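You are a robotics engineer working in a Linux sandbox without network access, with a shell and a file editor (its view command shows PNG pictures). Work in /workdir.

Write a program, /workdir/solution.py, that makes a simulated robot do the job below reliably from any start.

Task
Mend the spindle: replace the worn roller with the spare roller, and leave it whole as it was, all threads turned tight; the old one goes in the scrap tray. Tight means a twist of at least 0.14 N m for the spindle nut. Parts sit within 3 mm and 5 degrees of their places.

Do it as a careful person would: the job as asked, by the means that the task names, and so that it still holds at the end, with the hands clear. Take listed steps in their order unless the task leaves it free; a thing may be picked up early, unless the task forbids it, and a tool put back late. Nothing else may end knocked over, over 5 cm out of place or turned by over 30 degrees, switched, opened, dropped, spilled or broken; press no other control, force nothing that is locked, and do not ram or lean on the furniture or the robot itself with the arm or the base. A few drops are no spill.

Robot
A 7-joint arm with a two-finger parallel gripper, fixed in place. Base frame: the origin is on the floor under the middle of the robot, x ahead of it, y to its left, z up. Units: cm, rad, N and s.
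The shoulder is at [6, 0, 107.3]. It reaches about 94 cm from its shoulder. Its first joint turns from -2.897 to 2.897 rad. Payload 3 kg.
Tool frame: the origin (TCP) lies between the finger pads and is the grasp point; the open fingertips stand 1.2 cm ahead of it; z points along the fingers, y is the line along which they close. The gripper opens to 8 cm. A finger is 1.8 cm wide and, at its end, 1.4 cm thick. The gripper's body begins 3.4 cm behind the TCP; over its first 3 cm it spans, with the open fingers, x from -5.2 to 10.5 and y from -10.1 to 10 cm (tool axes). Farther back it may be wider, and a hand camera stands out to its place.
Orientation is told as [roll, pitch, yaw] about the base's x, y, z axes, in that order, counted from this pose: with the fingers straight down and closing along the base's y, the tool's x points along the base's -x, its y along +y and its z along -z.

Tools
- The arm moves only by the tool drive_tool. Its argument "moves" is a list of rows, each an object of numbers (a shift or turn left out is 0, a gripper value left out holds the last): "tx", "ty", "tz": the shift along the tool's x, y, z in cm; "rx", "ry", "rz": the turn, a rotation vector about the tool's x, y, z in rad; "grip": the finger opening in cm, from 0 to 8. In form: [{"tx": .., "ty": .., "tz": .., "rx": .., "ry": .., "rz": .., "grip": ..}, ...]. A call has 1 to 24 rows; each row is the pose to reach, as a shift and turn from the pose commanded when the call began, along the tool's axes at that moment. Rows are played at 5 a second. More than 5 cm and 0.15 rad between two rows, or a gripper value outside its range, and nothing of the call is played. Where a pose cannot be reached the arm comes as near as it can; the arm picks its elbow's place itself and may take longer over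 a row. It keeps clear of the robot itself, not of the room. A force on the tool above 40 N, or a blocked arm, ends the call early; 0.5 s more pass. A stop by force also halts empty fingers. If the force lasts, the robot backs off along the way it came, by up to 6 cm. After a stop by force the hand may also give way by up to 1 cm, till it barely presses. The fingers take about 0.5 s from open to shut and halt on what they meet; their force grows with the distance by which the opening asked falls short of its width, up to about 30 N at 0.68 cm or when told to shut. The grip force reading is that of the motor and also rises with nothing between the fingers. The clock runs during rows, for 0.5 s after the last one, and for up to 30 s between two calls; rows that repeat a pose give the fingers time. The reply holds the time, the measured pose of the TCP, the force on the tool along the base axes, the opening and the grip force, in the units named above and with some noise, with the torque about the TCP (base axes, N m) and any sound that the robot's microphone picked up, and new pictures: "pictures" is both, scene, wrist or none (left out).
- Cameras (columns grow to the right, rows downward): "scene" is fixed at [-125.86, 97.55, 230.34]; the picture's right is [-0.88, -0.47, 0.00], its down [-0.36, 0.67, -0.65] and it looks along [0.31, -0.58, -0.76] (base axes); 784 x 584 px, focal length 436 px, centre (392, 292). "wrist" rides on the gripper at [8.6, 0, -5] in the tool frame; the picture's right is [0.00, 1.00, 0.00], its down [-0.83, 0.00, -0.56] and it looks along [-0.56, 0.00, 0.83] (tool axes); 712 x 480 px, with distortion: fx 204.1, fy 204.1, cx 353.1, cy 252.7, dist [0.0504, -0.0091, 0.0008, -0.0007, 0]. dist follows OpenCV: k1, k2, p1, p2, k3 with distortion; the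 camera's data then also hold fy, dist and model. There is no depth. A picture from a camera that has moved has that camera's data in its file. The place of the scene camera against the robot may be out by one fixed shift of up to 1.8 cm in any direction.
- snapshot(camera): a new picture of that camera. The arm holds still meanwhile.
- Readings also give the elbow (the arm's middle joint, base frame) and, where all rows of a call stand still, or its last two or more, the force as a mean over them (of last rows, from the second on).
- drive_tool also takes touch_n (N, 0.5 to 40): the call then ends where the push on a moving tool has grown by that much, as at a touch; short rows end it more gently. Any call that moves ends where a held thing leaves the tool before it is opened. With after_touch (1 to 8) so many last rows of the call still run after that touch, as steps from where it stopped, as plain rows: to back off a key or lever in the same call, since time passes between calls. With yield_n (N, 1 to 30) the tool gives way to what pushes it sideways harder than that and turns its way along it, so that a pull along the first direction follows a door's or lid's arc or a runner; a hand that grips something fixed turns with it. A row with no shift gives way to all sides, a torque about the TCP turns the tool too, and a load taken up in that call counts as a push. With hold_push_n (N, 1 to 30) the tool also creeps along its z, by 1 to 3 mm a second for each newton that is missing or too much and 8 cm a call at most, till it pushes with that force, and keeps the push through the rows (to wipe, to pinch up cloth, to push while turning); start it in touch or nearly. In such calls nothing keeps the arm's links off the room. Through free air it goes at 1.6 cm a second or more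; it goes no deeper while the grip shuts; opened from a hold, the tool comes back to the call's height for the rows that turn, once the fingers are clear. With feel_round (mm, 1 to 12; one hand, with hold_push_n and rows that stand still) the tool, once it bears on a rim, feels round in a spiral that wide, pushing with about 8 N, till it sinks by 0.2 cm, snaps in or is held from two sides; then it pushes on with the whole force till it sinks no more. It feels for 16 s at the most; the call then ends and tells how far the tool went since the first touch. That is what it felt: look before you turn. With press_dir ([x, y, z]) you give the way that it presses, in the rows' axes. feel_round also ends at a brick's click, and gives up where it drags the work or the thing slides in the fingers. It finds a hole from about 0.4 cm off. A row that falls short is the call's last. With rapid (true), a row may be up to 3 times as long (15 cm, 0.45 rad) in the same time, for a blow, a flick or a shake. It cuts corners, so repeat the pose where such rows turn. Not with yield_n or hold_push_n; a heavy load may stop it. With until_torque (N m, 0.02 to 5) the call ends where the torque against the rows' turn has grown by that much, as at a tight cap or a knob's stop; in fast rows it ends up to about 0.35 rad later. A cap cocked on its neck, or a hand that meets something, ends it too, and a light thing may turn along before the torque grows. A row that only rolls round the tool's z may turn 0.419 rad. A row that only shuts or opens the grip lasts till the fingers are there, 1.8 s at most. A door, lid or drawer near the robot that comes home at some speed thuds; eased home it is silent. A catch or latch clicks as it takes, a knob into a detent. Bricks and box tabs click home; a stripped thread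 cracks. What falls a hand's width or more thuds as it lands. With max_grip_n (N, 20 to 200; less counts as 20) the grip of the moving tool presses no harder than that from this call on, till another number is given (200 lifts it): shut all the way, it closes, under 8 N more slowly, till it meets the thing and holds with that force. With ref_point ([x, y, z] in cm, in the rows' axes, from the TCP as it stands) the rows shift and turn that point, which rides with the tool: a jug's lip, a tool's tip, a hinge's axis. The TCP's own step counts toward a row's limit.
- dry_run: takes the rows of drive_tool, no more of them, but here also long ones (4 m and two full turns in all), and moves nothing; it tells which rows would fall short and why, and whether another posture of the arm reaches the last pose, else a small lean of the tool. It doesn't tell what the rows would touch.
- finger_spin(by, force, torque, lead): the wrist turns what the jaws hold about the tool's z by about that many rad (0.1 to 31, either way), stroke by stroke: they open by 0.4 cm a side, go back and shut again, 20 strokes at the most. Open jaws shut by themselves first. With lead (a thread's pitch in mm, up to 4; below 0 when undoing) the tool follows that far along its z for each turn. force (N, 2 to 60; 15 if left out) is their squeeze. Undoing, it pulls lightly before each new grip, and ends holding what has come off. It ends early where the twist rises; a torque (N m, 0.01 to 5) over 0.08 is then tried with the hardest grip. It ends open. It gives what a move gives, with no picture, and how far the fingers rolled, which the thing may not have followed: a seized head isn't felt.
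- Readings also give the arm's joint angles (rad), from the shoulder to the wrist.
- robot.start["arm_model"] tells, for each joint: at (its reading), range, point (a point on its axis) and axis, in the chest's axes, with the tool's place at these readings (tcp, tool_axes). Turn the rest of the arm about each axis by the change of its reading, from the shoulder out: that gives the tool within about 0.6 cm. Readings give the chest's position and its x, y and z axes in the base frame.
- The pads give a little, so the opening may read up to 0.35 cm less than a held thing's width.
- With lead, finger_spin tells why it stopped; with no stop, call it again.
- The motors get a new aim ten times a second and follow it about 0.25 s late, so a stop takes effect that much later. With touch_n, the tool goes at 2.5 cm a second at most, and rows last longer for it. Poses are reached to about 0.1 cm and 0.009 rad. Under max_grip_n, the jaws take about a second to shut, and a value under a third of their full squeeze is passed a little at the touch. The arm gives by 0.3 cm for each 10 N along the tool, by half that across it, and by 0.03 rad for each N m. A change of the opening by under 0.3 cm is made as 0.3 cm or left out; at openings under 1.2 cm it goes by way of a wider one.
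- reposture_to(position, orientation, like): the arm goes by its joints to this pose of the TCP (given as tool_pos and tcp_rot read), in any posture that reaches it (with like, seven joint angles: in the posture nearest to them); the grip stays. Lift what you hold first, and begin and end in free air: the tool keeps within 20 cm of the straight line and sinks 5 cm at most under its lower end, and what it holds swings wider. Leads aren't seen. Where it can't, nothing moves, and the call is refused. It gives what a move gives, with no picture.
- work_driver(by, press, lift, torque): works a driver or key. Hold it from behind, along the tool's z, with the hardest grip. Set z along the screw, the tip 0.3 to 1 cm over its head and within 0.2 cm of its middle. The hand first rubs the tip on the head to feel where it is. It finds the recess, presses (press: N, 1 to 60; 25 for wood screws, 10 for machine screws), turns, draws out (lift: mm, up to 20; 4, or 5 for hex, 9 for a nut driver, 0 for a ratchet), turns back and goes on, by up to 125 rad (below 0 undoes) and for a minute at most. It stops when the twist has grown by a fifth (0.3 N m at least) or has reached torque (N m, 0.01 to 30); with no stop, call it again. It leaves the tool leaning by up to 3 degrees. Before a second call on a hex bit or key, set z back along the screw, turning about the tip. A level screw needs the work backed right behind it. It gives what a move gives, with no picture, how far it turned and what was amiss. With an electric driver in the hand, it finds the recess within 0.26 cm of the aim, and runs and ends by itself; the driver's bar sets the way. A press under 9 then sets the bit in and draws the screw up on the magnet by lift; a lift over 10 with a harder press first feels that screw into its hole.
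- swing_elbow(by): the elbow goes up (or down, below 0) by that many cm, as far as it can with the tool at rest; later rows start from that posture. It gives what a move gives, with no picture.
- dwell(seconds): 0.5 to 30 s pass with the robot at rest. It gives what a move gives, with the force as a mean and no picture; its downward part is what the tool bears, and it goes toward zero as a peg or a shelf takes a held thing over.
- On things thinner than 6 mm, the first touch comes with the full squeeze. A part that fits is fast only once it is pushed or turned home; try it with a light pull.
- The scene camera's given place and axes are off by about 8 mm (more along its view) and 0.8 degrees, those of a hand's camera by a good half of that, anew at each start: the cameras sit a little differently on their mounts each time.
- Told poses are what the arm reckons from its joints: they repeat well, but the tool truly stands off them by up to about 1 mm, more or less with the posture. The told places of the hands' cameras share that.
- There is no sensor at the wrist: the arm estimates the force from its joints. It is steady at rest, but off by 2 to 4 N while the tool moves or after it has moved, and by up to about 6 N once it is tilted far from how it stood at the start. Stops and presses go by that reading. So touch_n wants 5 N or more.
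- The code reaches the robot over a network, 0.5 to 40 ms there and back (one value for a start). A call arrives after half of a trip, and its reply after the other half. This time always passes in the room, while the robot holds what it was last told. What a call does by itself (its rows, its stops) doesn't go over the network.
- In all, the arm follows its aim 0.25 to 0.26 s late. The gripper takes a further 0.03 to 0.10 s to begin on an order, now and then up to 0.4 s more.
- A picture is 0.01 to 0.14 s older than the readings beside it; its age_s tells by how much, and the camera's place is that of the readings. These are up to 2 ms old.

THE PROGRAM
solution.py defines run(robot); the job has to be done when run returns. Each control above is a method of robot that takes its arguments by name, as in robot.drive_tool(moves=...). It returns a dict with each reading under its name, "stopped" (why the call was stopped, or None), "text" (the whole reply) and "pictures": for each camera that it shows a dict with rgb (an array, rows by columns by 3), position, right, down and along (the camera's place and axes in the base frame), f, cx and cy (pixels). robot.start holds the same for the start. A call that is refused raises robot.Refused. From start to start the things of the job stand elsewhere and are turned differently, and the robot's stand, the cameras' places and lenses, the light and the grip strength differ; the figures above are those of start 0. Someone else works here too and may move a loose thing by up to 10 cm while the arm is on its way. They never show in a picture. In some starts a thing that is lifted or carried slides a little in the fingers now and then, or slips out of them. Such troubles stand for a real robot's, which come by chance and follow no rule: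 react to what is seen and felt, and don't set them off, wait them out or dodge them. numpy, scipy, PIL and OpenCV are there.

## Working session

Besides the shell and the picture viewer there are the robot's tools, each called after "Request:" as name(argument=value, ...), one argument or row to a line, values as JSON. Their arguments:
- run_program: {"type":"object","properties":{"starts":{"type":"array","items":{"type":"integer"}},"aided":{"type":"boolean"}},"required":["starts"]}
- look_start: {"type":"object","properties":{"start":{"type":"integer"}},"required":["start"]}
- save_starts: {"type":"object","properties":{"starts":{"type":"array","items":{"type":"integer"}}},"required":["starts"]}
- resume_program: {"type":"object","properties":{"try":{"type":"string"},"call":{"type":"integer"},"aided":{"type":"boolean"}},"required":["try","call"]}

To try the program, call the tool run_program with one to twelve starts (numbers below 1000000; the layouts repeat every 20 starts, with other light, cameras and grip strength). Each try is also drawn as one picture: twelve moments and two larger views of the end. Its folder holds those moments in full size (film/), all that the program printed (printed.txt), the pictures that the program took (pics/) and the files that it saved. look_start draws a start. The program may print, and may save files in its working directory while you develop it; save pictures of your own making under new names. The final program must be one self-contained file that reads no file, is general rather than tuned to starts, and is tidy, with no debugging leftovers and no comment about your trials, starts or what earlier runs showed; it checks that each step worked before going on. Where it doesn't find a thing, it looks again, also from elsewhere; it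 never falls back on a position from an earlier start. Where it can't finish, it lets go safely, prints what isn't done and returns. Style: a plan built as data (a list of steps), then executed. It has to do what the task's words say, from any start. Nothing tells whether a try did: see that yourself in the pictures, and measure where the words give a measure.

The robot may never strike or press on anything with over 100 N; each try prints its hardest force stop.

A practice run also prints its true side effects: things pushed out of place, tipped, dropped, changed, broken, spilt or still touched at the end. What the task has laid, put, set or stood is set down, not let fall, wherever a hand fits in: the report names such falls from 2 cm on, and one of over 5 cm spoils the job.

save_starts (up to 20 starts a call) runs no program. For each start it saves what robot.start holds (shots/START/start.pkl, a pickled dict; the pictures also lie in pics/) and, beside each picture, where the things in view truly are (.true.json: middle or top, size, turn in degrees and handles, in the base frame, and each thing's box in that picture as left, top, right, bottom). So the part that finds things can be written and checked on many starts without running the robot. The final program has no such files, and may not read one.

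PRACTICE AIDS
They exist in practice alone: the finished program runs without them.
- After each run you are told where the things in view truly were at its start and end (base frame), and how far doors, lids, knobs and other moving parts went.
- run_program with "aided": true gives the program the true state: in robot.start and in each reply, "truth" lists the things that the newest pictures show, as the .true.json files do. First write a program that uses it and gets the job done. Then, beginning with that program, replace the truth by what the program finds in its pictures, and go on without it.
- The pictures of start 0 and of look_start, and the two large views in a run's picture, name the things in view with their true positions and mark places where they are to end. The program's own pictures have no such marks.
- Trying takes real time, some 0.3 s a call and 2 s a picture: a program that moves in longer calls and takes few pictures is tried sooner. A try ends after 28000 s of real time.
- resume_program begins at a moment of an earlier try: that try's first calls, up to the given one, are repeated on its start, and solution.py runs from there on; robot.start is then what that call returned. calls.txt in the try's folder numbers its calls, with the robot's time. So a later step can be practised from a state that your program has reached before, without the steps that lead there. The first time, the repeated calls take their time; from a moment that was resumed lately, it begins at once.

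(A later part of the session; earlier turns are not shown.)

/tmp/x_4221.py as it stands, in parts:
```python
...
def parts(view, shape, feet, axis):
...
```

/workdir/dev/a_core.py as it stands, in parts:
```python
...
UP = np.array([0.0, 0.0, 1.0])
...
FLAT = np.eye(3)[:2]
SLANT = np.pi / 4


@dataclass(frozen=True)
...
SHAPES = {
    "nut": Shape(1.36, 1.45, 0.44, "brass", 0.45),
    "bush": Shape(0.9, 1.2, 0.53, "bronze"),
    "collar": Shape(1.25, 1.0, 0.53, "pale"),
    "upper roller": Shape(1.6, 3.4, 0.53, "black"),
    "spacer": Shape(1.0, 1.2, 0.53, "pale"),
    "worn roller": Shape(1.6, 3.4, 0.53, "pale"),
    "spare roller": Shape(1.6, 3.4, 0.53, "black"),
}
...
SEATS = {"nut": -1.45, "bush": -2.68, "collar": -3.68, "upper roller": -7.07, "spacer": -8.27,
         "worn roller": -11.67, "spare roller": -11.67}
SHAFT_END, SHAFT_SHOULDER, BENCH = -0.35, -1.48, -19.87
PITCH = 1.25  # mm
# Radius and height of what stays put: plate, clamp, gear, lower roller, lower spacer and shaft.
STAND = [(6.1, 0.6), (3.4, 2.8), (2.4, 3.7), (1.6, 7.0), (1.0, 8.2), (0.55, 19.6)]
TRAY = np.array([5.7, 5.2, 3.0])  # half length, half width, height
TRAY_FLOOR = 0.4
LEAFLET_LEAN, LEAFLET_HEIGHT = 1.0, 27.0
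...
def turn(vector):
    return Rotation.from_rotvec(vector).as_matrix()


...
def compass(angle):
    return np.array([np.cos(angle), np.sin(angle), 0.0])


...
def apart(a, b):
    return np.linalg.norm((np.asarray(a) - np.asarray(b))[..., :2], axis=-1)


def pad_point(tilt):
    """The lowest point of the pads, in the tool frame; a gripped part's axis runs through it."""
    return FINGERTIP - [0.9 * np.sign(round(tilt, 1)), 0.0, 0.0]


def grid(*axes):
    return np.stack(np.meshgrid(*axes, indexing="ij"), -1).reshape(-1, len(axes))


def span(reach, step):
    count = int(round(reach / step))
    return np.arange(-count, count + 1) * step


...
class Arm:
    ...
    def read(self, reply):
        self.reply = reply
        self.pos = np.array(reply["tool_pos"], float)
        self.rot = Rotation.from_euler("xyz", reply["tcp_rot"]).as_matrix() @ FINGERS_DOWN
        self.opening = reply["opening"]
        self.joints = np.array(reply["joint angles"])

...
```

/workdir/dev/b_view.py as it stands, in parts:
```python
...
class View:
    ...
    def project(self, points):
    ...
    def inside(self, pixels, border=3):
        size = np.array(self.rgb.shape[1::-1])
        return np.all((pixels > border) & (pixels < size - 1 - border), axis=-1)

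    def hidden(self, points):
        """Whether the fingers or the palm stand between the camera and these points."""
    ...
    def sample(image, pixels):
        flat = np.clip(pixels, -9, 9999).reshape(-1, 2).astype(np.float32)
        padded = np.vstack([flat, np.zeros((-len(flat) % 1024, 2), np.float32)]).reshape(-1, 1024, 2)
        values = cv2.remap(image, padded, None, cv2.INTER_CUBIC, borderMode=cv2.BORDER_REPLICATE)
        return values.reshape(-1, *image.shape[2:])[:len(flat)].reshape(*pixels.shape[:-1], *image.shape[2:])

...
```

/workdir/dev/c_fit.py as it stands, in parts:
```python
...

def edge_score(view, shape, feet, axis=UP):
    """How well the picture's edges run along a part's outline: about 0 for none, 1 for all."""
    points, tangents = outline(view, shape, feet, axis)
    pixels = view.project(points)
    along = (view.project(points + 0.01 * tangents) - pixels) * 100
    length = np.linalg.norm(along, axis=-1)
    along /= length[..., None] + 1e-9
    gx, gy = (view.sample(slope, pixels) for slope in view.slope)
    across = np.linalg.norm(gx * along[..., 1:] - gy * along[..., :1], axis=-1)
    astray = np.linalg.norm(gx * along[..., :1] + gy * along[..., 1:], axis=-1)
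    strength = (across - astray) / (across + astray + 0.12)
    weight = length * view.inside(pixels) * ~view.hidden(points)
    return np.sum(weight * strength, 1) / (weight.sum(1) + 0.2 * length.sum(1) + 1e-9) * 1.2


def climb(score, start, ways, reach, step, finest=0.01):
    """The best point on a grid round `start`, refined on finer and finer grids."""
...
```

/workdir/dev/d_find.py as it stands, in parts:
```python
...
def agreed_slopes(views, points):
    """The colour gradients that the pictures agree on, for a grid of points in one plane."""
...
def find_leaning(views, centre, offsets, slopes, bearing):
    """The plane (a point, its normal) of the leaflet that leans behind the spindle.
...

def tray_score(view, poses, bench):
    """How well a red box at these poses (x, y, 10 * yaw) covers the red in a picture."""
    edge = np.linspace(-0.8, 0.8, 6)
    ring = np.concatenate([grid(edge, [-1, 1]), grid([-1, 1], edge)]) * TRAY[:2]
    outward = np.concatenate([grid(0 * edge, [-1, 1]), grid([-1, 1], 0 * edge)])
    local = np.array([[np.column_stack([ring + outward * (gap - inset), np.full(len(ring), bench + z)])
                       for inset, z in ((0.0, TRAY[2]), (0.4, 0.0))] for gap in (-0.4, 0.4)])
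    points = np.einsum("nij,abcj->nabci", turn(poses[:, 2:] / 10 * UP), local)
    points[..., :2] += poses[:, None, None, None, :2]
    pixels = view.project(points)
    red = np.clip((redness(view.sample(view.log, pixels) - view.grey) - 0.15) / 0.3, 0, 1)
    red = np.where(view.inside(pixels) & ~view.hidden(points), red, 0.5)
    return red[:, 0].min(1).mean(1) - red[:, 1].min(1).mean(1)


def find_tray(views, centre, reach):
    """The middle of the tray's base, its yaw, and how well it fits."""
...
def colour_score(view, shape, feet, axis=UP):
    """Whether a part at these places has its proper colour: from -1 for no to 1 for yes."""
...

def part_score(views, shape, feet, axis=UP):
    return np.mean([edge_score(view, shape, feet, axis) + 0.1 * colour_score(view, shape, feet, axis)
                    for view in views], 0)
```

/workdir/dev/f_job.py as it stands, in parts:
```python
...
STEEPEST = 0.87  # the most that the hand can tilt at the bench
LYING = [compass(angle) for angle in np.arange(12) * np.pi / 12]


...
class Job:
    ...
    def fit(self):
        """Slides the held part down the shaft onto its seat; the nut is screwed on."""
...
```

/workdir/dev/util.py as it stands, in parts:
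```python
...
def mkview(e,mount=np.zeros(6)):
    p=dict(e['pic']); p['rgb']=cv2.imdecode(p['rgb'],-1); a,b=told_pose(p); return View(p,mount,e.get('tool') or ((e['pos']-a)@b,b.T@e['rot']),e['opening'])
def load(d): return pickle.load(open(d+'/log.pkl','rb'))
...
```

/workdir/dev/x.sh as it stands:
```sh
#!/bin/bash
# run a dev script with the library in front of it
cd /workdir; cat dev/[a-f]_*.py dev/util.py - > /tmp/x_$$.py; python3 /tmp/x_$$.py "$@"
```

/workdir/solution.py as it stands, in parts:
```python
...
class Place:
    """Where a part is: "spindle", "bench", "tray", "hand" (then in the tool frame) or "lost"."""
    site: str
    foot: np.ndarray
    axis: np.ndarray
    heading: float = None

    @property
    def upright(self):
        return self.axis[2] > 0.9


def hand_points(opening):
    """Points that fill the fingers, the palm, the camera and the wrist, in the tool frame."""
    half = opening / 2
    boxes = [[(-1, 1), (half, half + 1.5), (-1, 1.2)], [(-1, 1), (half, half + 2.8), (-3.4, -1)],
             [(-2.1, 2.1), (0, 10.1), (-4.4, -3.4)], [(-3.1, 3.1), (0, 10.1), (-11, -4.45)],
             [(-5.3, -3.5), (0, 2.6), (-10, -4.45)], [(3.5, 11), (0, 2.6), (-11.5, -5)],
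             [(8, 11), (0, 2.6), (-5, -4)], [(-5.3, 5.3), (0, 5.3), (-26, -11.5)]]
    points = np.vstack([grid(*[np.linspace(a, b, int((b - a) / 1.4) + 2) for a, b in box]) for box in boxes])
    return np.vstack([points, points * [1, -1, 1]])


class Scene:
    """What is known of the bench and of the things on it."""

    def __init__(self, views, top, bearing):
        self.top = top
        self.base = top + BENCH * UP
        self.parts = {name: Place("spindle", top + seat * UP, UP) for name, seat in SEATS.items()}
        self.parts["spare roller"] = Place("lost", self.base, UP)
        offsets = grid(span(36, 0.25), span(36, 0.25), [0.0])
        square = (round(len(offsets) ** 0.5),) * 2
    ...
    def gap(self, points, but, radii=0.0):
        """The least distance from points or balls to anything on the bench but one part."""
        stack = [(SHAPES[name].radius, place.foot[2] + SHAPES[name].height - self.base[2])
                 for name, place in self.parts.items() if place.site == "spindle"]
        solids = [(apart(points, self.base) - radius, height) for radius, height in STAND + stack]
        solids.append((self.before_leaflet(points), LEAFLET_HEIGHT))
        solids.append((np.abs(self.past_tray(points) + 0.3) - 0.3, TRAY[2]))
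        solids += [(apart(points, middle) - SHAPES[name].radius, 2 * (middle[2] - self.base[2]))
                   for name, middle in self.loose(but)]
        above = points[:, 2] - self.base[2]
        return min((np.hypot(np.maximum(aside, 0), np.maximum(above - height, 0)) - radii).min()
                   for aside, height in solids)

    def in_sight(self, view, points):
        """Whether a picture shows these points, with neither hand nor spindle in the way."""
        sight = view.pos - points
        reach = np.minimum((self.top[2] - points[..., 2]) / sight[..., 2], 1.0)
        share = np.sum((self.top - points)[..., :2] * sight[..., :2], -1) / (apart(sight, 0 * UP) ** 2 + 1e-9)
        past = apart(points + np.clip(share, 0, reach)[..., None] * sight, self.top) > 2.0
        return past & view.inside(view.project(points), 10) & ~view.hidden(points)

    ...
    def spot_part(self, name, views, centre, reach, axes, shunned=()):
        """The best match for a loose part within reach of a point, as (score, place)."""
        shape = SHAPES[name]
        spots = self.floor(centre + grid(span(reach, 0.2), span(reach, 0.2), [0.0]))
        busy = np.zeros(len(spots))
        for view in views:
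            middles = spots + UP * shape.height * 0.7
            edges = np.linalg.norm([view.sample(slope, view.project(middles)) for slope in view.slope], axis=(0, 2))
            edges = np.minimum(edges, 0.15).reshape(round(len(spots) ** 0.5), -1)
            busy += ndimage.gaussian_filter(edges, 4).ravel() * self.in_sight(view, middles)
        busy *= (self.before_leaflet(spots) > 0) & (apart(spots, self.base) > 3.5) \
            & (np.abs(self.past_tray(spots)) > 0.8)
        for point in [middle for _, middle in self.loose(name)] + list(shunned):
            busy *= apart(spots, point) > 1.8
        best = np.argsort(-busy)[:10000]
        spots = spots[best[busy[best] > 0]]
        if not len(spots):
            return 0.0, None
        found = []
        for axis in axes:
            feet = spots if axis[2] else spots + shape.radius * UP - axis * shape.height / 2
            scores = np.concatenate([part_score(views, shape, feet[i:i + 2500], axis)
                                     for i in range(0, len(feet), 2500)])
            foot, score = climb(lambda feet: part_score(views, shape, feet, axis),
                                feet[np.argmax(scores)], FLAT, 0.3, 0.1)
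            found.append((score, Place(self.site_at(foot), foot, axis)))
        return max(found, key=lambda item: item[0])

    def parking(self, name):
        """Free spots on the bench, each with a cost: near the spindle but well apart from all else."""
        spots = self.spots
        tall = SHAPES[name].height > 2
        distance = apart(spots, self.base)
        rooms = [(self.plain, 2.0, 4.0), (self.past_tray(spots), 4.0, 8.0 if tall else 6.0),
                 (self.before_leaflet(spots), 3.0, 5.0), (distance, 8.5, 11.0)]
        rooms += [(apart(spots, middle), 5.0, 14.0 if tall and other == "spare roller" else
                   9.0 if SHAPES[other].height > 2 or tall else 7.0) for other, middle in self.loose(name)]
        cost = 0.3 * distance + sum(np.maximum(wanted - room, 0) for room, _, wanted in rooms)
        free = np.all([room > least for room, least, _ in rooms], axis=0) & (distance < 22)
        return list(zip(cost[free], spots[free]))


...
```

View /tmp/m.png

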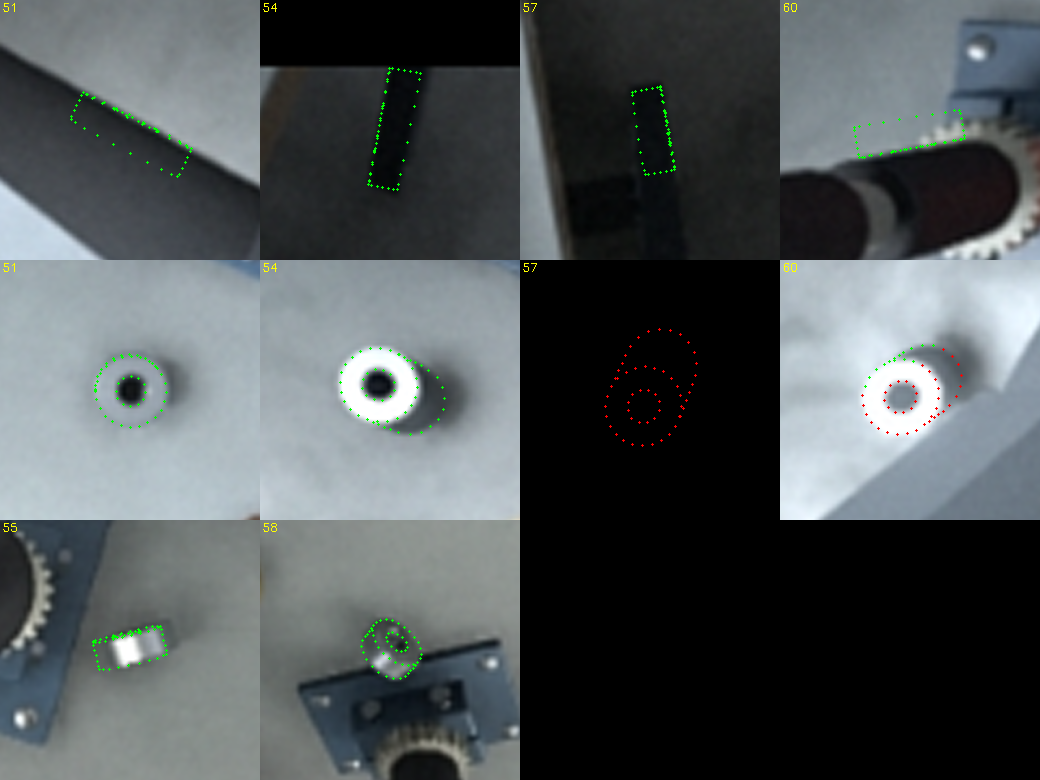

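```bash
cd /workdir; cp -r dev dev_bak2; python3 - <<'EOF'
s=open('dev/a_core.py').read()
old=s[s.index("# Radius and height of what stays put"):s.index("TRAY_FLOOR")]
new='''NUT_CAUGHT = -0.72  # the nut's foot after its first turn on the thread
# What stays put: radius and height of gear, lower roller, lower spacer and shaft.
STAND = [(2.4, 3.7), (1.6, 7.0), (1.0, 8.2), (0.55, 19.6)]
# Half length, half width and height.
PLATE, CLAMP, TRAY = np.array([[5.0, 3.4, 0.5], [2.6, 2.3, 2.5], [5.7, 5.2, 3.0]])
'''
s=s.replace(old,new)
s=s.replace('''def pad_point(tilt):''','''def past_box(points, middle, yaw, size):
    """How far the points are outside a box, seen from above; negative inside."""
    return np.max(np.abs((points - middle) @ turn(UP * yaw))[..., :2] - size[:2], axis=-1)


def pad_point(tilt):''')
open('dev/a_core.py','w').write(s)

s=open('dev/c_fit.py').read()
s=s.replace('''def edge_score(view, shape, feet, axis=UP):
    """How well the picture's edges run along a part's outline: about 0 for none, 1 for all."""
''','''def edge_score(view, shape, feet, axis=UP, all_round=False):
    """How well the picture's edges run along a part's outline: about 0 for none, 1 for all.

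    With `all_round`, the direction that fits worst counts for half, so that no straight edge passes.
    """
''')
s=s.replace('''    return np.sum(weight * strength, 1) / (weight.sum(1) + 0.2 * length.sum(1) + 1e-9) * 1.2
''','''    found, wanted = 1.2 * weight * strength, weight + 0.2 * length + 1e-9
    score = found.sum(1) / wanted.sum(1)
    if not all_round:
        return score
    shares = np.square(np.square(along @ np.array([[1, 0.71, 0, -0.71], [0, 0.71, 1, 0.71]])))
    worst = np.min(np.einsum("ij,ijk->ik", found, shares) / (np.einsum("ij,ijk->ik", wanted, shares) + 1e-9), 1)
    return (score + worst) / 2
''')
open('dev/c_fit.py','w').write(s)

s=open('dev/d_find.py').read()
old=s[s.index("def part_score("):]
new='''def part_score(views, shape, feet, axis=UP, all_round=False):
    """How well a part fits at these places; of several pictures, two have to bear it out."""
    scores = [edge_score(view, shape, feet, axis, all_round) + 0.1 * colour_score(view, shape, feet, axis)
              for view in views]
    return np.sort(scores, axis=0)[-2:][0]
'''
s=s.replace(old,new)
s=s.replace('''def tray_score(''','''def find_plate(views, base):
    """The yaw of the spindle's blue plate."""
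    corners = grid([-1, 1], [-1, 1], [0])

    def score(yaws):
        turns, total = turn(yaws * UP), 0
        for sign, margin in ((2, [-0.3, -0.3, 0]), (-1, [-0.3, 0.3, 0]), (-1, [0.3, -0.3, 0])):
            points = base + PLATE[2] * UP + np.einsum("nij,kj->nki", turns, corners * (PLATE + margin))
            for view in views:
                colour = view.colour(points) - view.grey
                seen = view.inside(view.project(points)) & ~view.hidden(points)
                total = total + sign * np.sum(seen * np.clip(colour[..., 2] - colour[..., 0], 0, 0.25), 1)
        return total

    return climb(score, np.zeros(1), [1.0], np.pi / 2, 0.02)[0][0]


def tray_score(''')
open('dev/d_find.py','w').write(s)
EOF
cat > dev/e_scene.py <<'EOF'


# ----------------------------------------------------------------------------------- the bench

@dataclass(frozen=True)
class Place:
    """Where a part is: "spindle", "bench", "tray", "hand" (then in the tool frame) or "lost"."""
    site: str
    foot: np.ndarray
    axis: np.ndarray
    heading: float = None  # a heading of the hand that is known to have room there
    fell: bool = False  # it was not set down, but found there

    @property
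    def upright(self):
        return self.axis[2] > 0.93


def hand_points(opening):
    """Points that fill the fingers, the palm, the camera and the wrist, in the tool frame."""
    half = opening / 2
    boxes = [[(-0.9, 0.9), (half, half + 1.5), (-1, 1.2)], [(-1, 1), (half, half + 2.8), (-3.4, -1)],
             [(-2.1, 2.1), (0, 10.1), (-4.4, -3.4)], [(-3.1, 3.1), (0, 10.1), (-11, -4.45)],
             [(-5.3, -3.5), (0, 2.6), (-10, -4.45)], [(3.5, 11), (0, 2.6), (-11.5, -5)],
             [(8, 11), (0, 2.6), (-5, -4)], [(-5.3, 5.3), (0, 5.3), (-26, -11.5)]]
    points = np.vstack([grid(*[np.linspace(a, b, int((b - a) / 1.4) + 2) for a, b in box]) for box in boxes])
    return np.vstack([points, points * [1, -1, 1]])


class Scene:
    """What is known of the bench and of the things on it."""

    def __init__(self, views, top, bearing):
        self.top = top
        self.base = top + BENCH * UP
        self.yaw = find_plate(views, self.base)
        self.parts = {name: Place("spindle", self.seat(name), UP) for name in SEATS}
        self.parts["spare roller"] = Place("lost", self.base, UP)
        offsets = grid(span(36, 0.25), span(36, 0.25), [0.0])
        square = (round(len(offsets) ** 0.5),) * 2
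        slopes = agreed_slopes(views, (self.base + offsets).reshape(*square, 3))
        self.leaflet = find_leaning(views, self.base, offsets, slopes.reshape(-1, 3, 2), bearing)
        plain = ndimage.distance_transform_edt(np.sqrt(np.sum(slopes ** 2, axis=(2, 3))) < 0.045) * 0.25
        self.spots = (self.base + offsets).reshape(*square, 3)[::6, ::6].reshape(-1, 3)
        self.plain = plain[::6, ::6].ravel()
        self.tray = self.tray_yaw = None

    def seat(self, name):
        return self.top + SEATS[name] * UP

    def middle(self, name):
        return self.parts[name].foot + self.parts[name].axis * SHAPES[name].height / 2

    def loose(self, but):
        return [name for name, place in self.parts.items() if name != but and place.site in ("bench", "tray")]

    def past_tray(self, points):
        if self.tray is None:
            return np.full(points.shape[:-1], np.inf)
        return past_box(points, self.tray, self.tray_yaw, TRAY)

    def before_leaflet(self, points):
        return (points - self.leaflet[0]) @ self.leaflet[1]

    def floor(self, points, margin=0.0):
        """These points, brought down to the bench, the spindle's plate or the tray's floor."""
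        height = np.maximum(TRAY_FLOOR * (self.past_tray(points) < 0),
                            PLATE[2] * (past_box(points, self.base, self.yaw, PLATE) < margin))
        return points * [1, 1, 0] + (self.base[2] + height)[..., None] * UP

    def resting(self, shape, spots, axis):
        """The feet of parts that rest with their middles over these spots."""
        height = shape.radius * apart(axis, 0 * UP) + shape.height / 2 * np.abs(axis[..., 2])
        return self.floor(spots) + height[..., None] * UP - axis * shape.height / 2

    def site_at(self, point):
        return "tray" if self.past_tray(point) < 0 else "bench"

    def gap(self, points, but, radii=0.0):
        """The least distance from points or balls to anything on the bench but one part."""
        if np.any(points[:, 2] - self.floor(points, 0.15)[:, 2] < 0.1):
            return 0.0
        solids = [(apart(points, self.base) - radius, height) for radius, height in STAND]
        solids += [(past_box(points, self.base, self.yaw, CLAMP), CLAMP[2]),
                   (self.before_leaflet(points), LEAFLET_HEIGHT),
                   (np.abs(self.past_tray(points) + 0.3) - 0.3, TRAY[2])]
        for name, place in self.parts.items():
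            if name != but and place.site in ("spindle", "bench", "tray"):
                shape, middle, lean = SHAPES[name], self.middle(name), apart(place.axis, 0 * UP)
                solids.append((apart(points, middle) - np.hypot(shape.radius, lean * shape.height / 2),
                               middle[2] - self.base[2] + max(shape.height / 2, lean * shape.radius)))
        above = points[:, 2] - self.base[2]
        return min((np.hypot(np.maximum(aside, 0), np.maximum(above - height, 0)) - radii).min()
                   for aside, height in solids)

    def in_sight(self, view, points):
        """Whether a picture shows these points, with neither hand nor spindle in the way."""
        sight = view.pos - points
        reach = np.minimum((self.top[2] - points[..., 2]) / sight[..., 2], 1.0)
        share = np.sum((self.top - points)[..., :2] * sight[..., :2], -1) / (apart(sight, 0 * UP) ** 2 + 1e-9)
        past = apart(points + np.clip(share, 0, reach)[..., None] * sight, self.top) > 2.0
        return past & view.inside(view.project(points), 10) & ~view.hidden(points)

    def spot_tray(self, views, centre, reach):
        tray, yaw, score = find_tray(views, centre, reach)
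        if score > 0.3:
            self.tray, self.tray_yaw = tray, yaw
        return score > 0.3

    def spot_part(self, name, views, centre, reach, axes, shunned=()):
        """The best match for a loose part within reach of a point, as (score, place).

        A spot counts for less the farther off it is, and each time it was tried in vain.
        """
        shape = SHAPES[name]
        spots = self.floor(centre + grid(span(reach, 0.2), span(reach, 0.2), [0.0]))
        middles, busy = spots + UP * shape.height * 0.7, []
        for view in views:
            edges = np.linalg.norm([view.sample(slope, view.project(middles)) for slope in view.slope], axis=(0, 2))
            edges = np.minimum(edges, 0.1).reshape(round(len(spots) ** 0.5), -1)
            busy.append(ndimage.gaussian_filter(edges, 4).ravel() * self.in_sight(view, middles))
        busy = np.sort(busy, axis=0)[-2:][0] / (10 + apart(spots, centre))
        busy *= (self.before_leaflet(spots) > 0) & (past_box(spots, self.base, self.yaw, CLAMP) > 0) \
            & (np.abs(self.past_tray(spots) + 0.2) > 0.5)
        for other in self.loose(name):
            busy *= apart(spots, self.middle(other)) > SHAPES[other].radius + 0.4
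        best = np.argsort(-busy)[:10000]
        spots = spots[best[busy[best] > 0]]
        if not len(spots):
            return 0.0, None

        def score(points, axis):
            doubt = 0.004 * apart(points, centre) + sum(0.15 * (apart(points, spot) < 2) for spot in shunned)
            return part_score(views, shape, self.resting(shape, points, axis), axis, all_round=True) - doubt

        found = []
        for axis in axes:
            scores = np.concatenate([score(spots[i:i + 2500], axis) for i in range(0, len(spots), 2500)])
            spot, best = climb(lambda points: score(points, axis), spots[np.argmax(scores)], FLAT, 0.3, 0.1)
            found.append((best, Place(self.site_at(spot), self.resting(shape, spot, axis), axis)))
        return max(found, key=lambda item: item[0])

    def refit(self, name, view, reach):
        """A loose part's outline fitted anew near its known place, as (score, place)."""
        place, shape = self.parts[name], SHAPES[name]
        axis = UP if place.upright else place.axis
        spot, score = climb(lambda spots: part_score([view], shape, self.resting(shape, spots, axis), axis),
                            self.middle(name), FLAT, reach, 0.08)
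        return score, replace(place, foot=self.resting(shape, spot, axis), axis=axis)

    def refit_fallen(self, name, view):
        """As `refit`, for a part that may stand, lie or lean in any way."""
        shape, fits = SHAPES[name], []

        def pose(numbers):
            axis = turn(numbers[..., 2:] @ FLAT)[..., 2]
            return self.resting(shape, numbers[..., :2] @ FLAT, axis), axis

        def score(numbers):
            return part_score([view], shape, *pose(numbers), all_round=True)

        for lean in [0 * UP] + [np.pi / 2 * axis for axis in LYING]:
            fits.append(climb(score, np.r_[self.middle(name)[:2], lean[:2]], np.eye(4)[:2], 1.0, 0.08, 0.04))
        numbers, plain = max(fits, key=lambda fit: fit[1])
        leaning, best = climb(score, numbers, np.eye(4), 0.3, 0.1, 0.025)
        foot, axis = pose(leaning if best > plain + 0.08 or numbers[2:].any() else numbers)
        return best, replace(self.parts[name], site=self.site_at(foot), foot=foot, axis=axis)

    def parking(self, name):
        """Free spots on the bench, each with a cost: near the spindle but well apart from all else."""
        spots = self.spots
        tall = SHAPES[name].height > 2
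        distance = apart(spots, self.base)
        rooms = [(self.plain, 2.0, 4.0), (self.past_tray(spots), 4.0, 8.0 if tall else 6.0),
                 (self.before_leaflet(spots), 3.0, 5.0), (distance, 8.5, 11.0)]
        rooms += [(apart(spots, self.middle(other)), 5.0, 14.0 if tall and other == "spare roller" else
                   9.0 if SHAPES[other].height > 2 or tall else 7.0) for other in self.loose(name)]
        cost = 0.3 * distance + sum(np.maximum(wanted - room, 0) for room, _, wanted in rooms)
        free = np.all([room > least for room, least, _ in rooms], axis=0) & (distance < 22)
        return list(zip(cost[free], spots[free]))
EOF
python3 - <<'EOF'
s=open('/workdir/dev/a_core.py').read()
s=s.replace("SLANT = np.pi / 4\n","SLANT = np.pi / 4\nLYING = np.array([(np.cos(angle), np.sin(angle), 0.0) for angle in np.arange(12) * np.pi / 12])\n")
open('/workdir/dev/a_core.py','w').write(s)
s=open('/workdir/dev/f_job.py').read()
s=s.replace("LYING = [compass(angle) for angle in np.arange(12) * np.pi / 12]\n","")
open('/workdir/dev/f_job.py','w').write(s)
s=open('/workdir/dev/util.py').read()
s+='''
def fullscene(log,e):
    vs=[mkview(x,e['mount']) for x in log if x['parts'] is None]
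    s=Scene(vs,e['top'],np.arctan2(e['top'][1],e['top'][0]-6)); s.tray,s.tray_yaw=e['tray']
    s.parts={k:Place(*v) for k,v in e['parts'].items()}; return s
'''
open('/workdir/dev/util.py','w').write(s)
EOF
dev/x.sh <<'EOF'
for n in (2,3,4,5,6,7,8,9,10,11):
    log=load(f'runs/017_start{n}')['log']; e=log[-1]
    vs=[mkview(x,e['mount']) for x in log if x['parts'] is None]
    t=time.time(); yaw=find_plate(vs,e['top']+BENCH*UP)
    tr=[t for x in log[:10] for t in x['truth'] if t['name']=='worn roller'][0]['yaw']
    s=fullscene(log,e); s.parts={k:Place('lost',s.base,UP) for k in s.parts}; t=time.time()
    sp=[t for x in log[:13] for t in x['truth'] if t['name']=='spare roller'][0]['centre']
    sc,pl=s.spot_part('spare roller',vs[-5:],s.base,32,[UP])
    print(n,round(np.degrees(yaw),1),tr,'spare',round(sc,2),pl.foot-sp,round(time.time()-t,1))
EOF
```

```text
2 0.0 0.0 spare 0.64 [-0.089  0.092 -1.749] 1.6
3 -44.7 -45.0 spare 0.7 [-0.005 -0.094 -1.714] 1.6
4 -44.7 -45.0 spare 0.68 [-0.177 -0.014 -1.747] 1.7
5 -45.3 -45.0 spare 0.69 [-0.037 -0.04  -1.73 ] 1.7
6 0.6 0.0 spare 0.57 [-0.008 -0.04  -1.682] 1.7
7 45.3 -135.0 spare 0.67 [ 0.025 -0.057 -1.588] 2.0
8 45.3 -135.0 spare 0.45 [-0.03   0.074 -1.636] 1.6
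9 0.6 0.0 spare 0.68 [-0.109  0.102 -1.881] 1.5
10 -45.3 -45.0 spare 0.64 [ 0.056  0.056 -1.622] 1.5
11 -45.3 -45.0 spare 0.67 [-0.004  0.036 -1.64 ] 1.6
```

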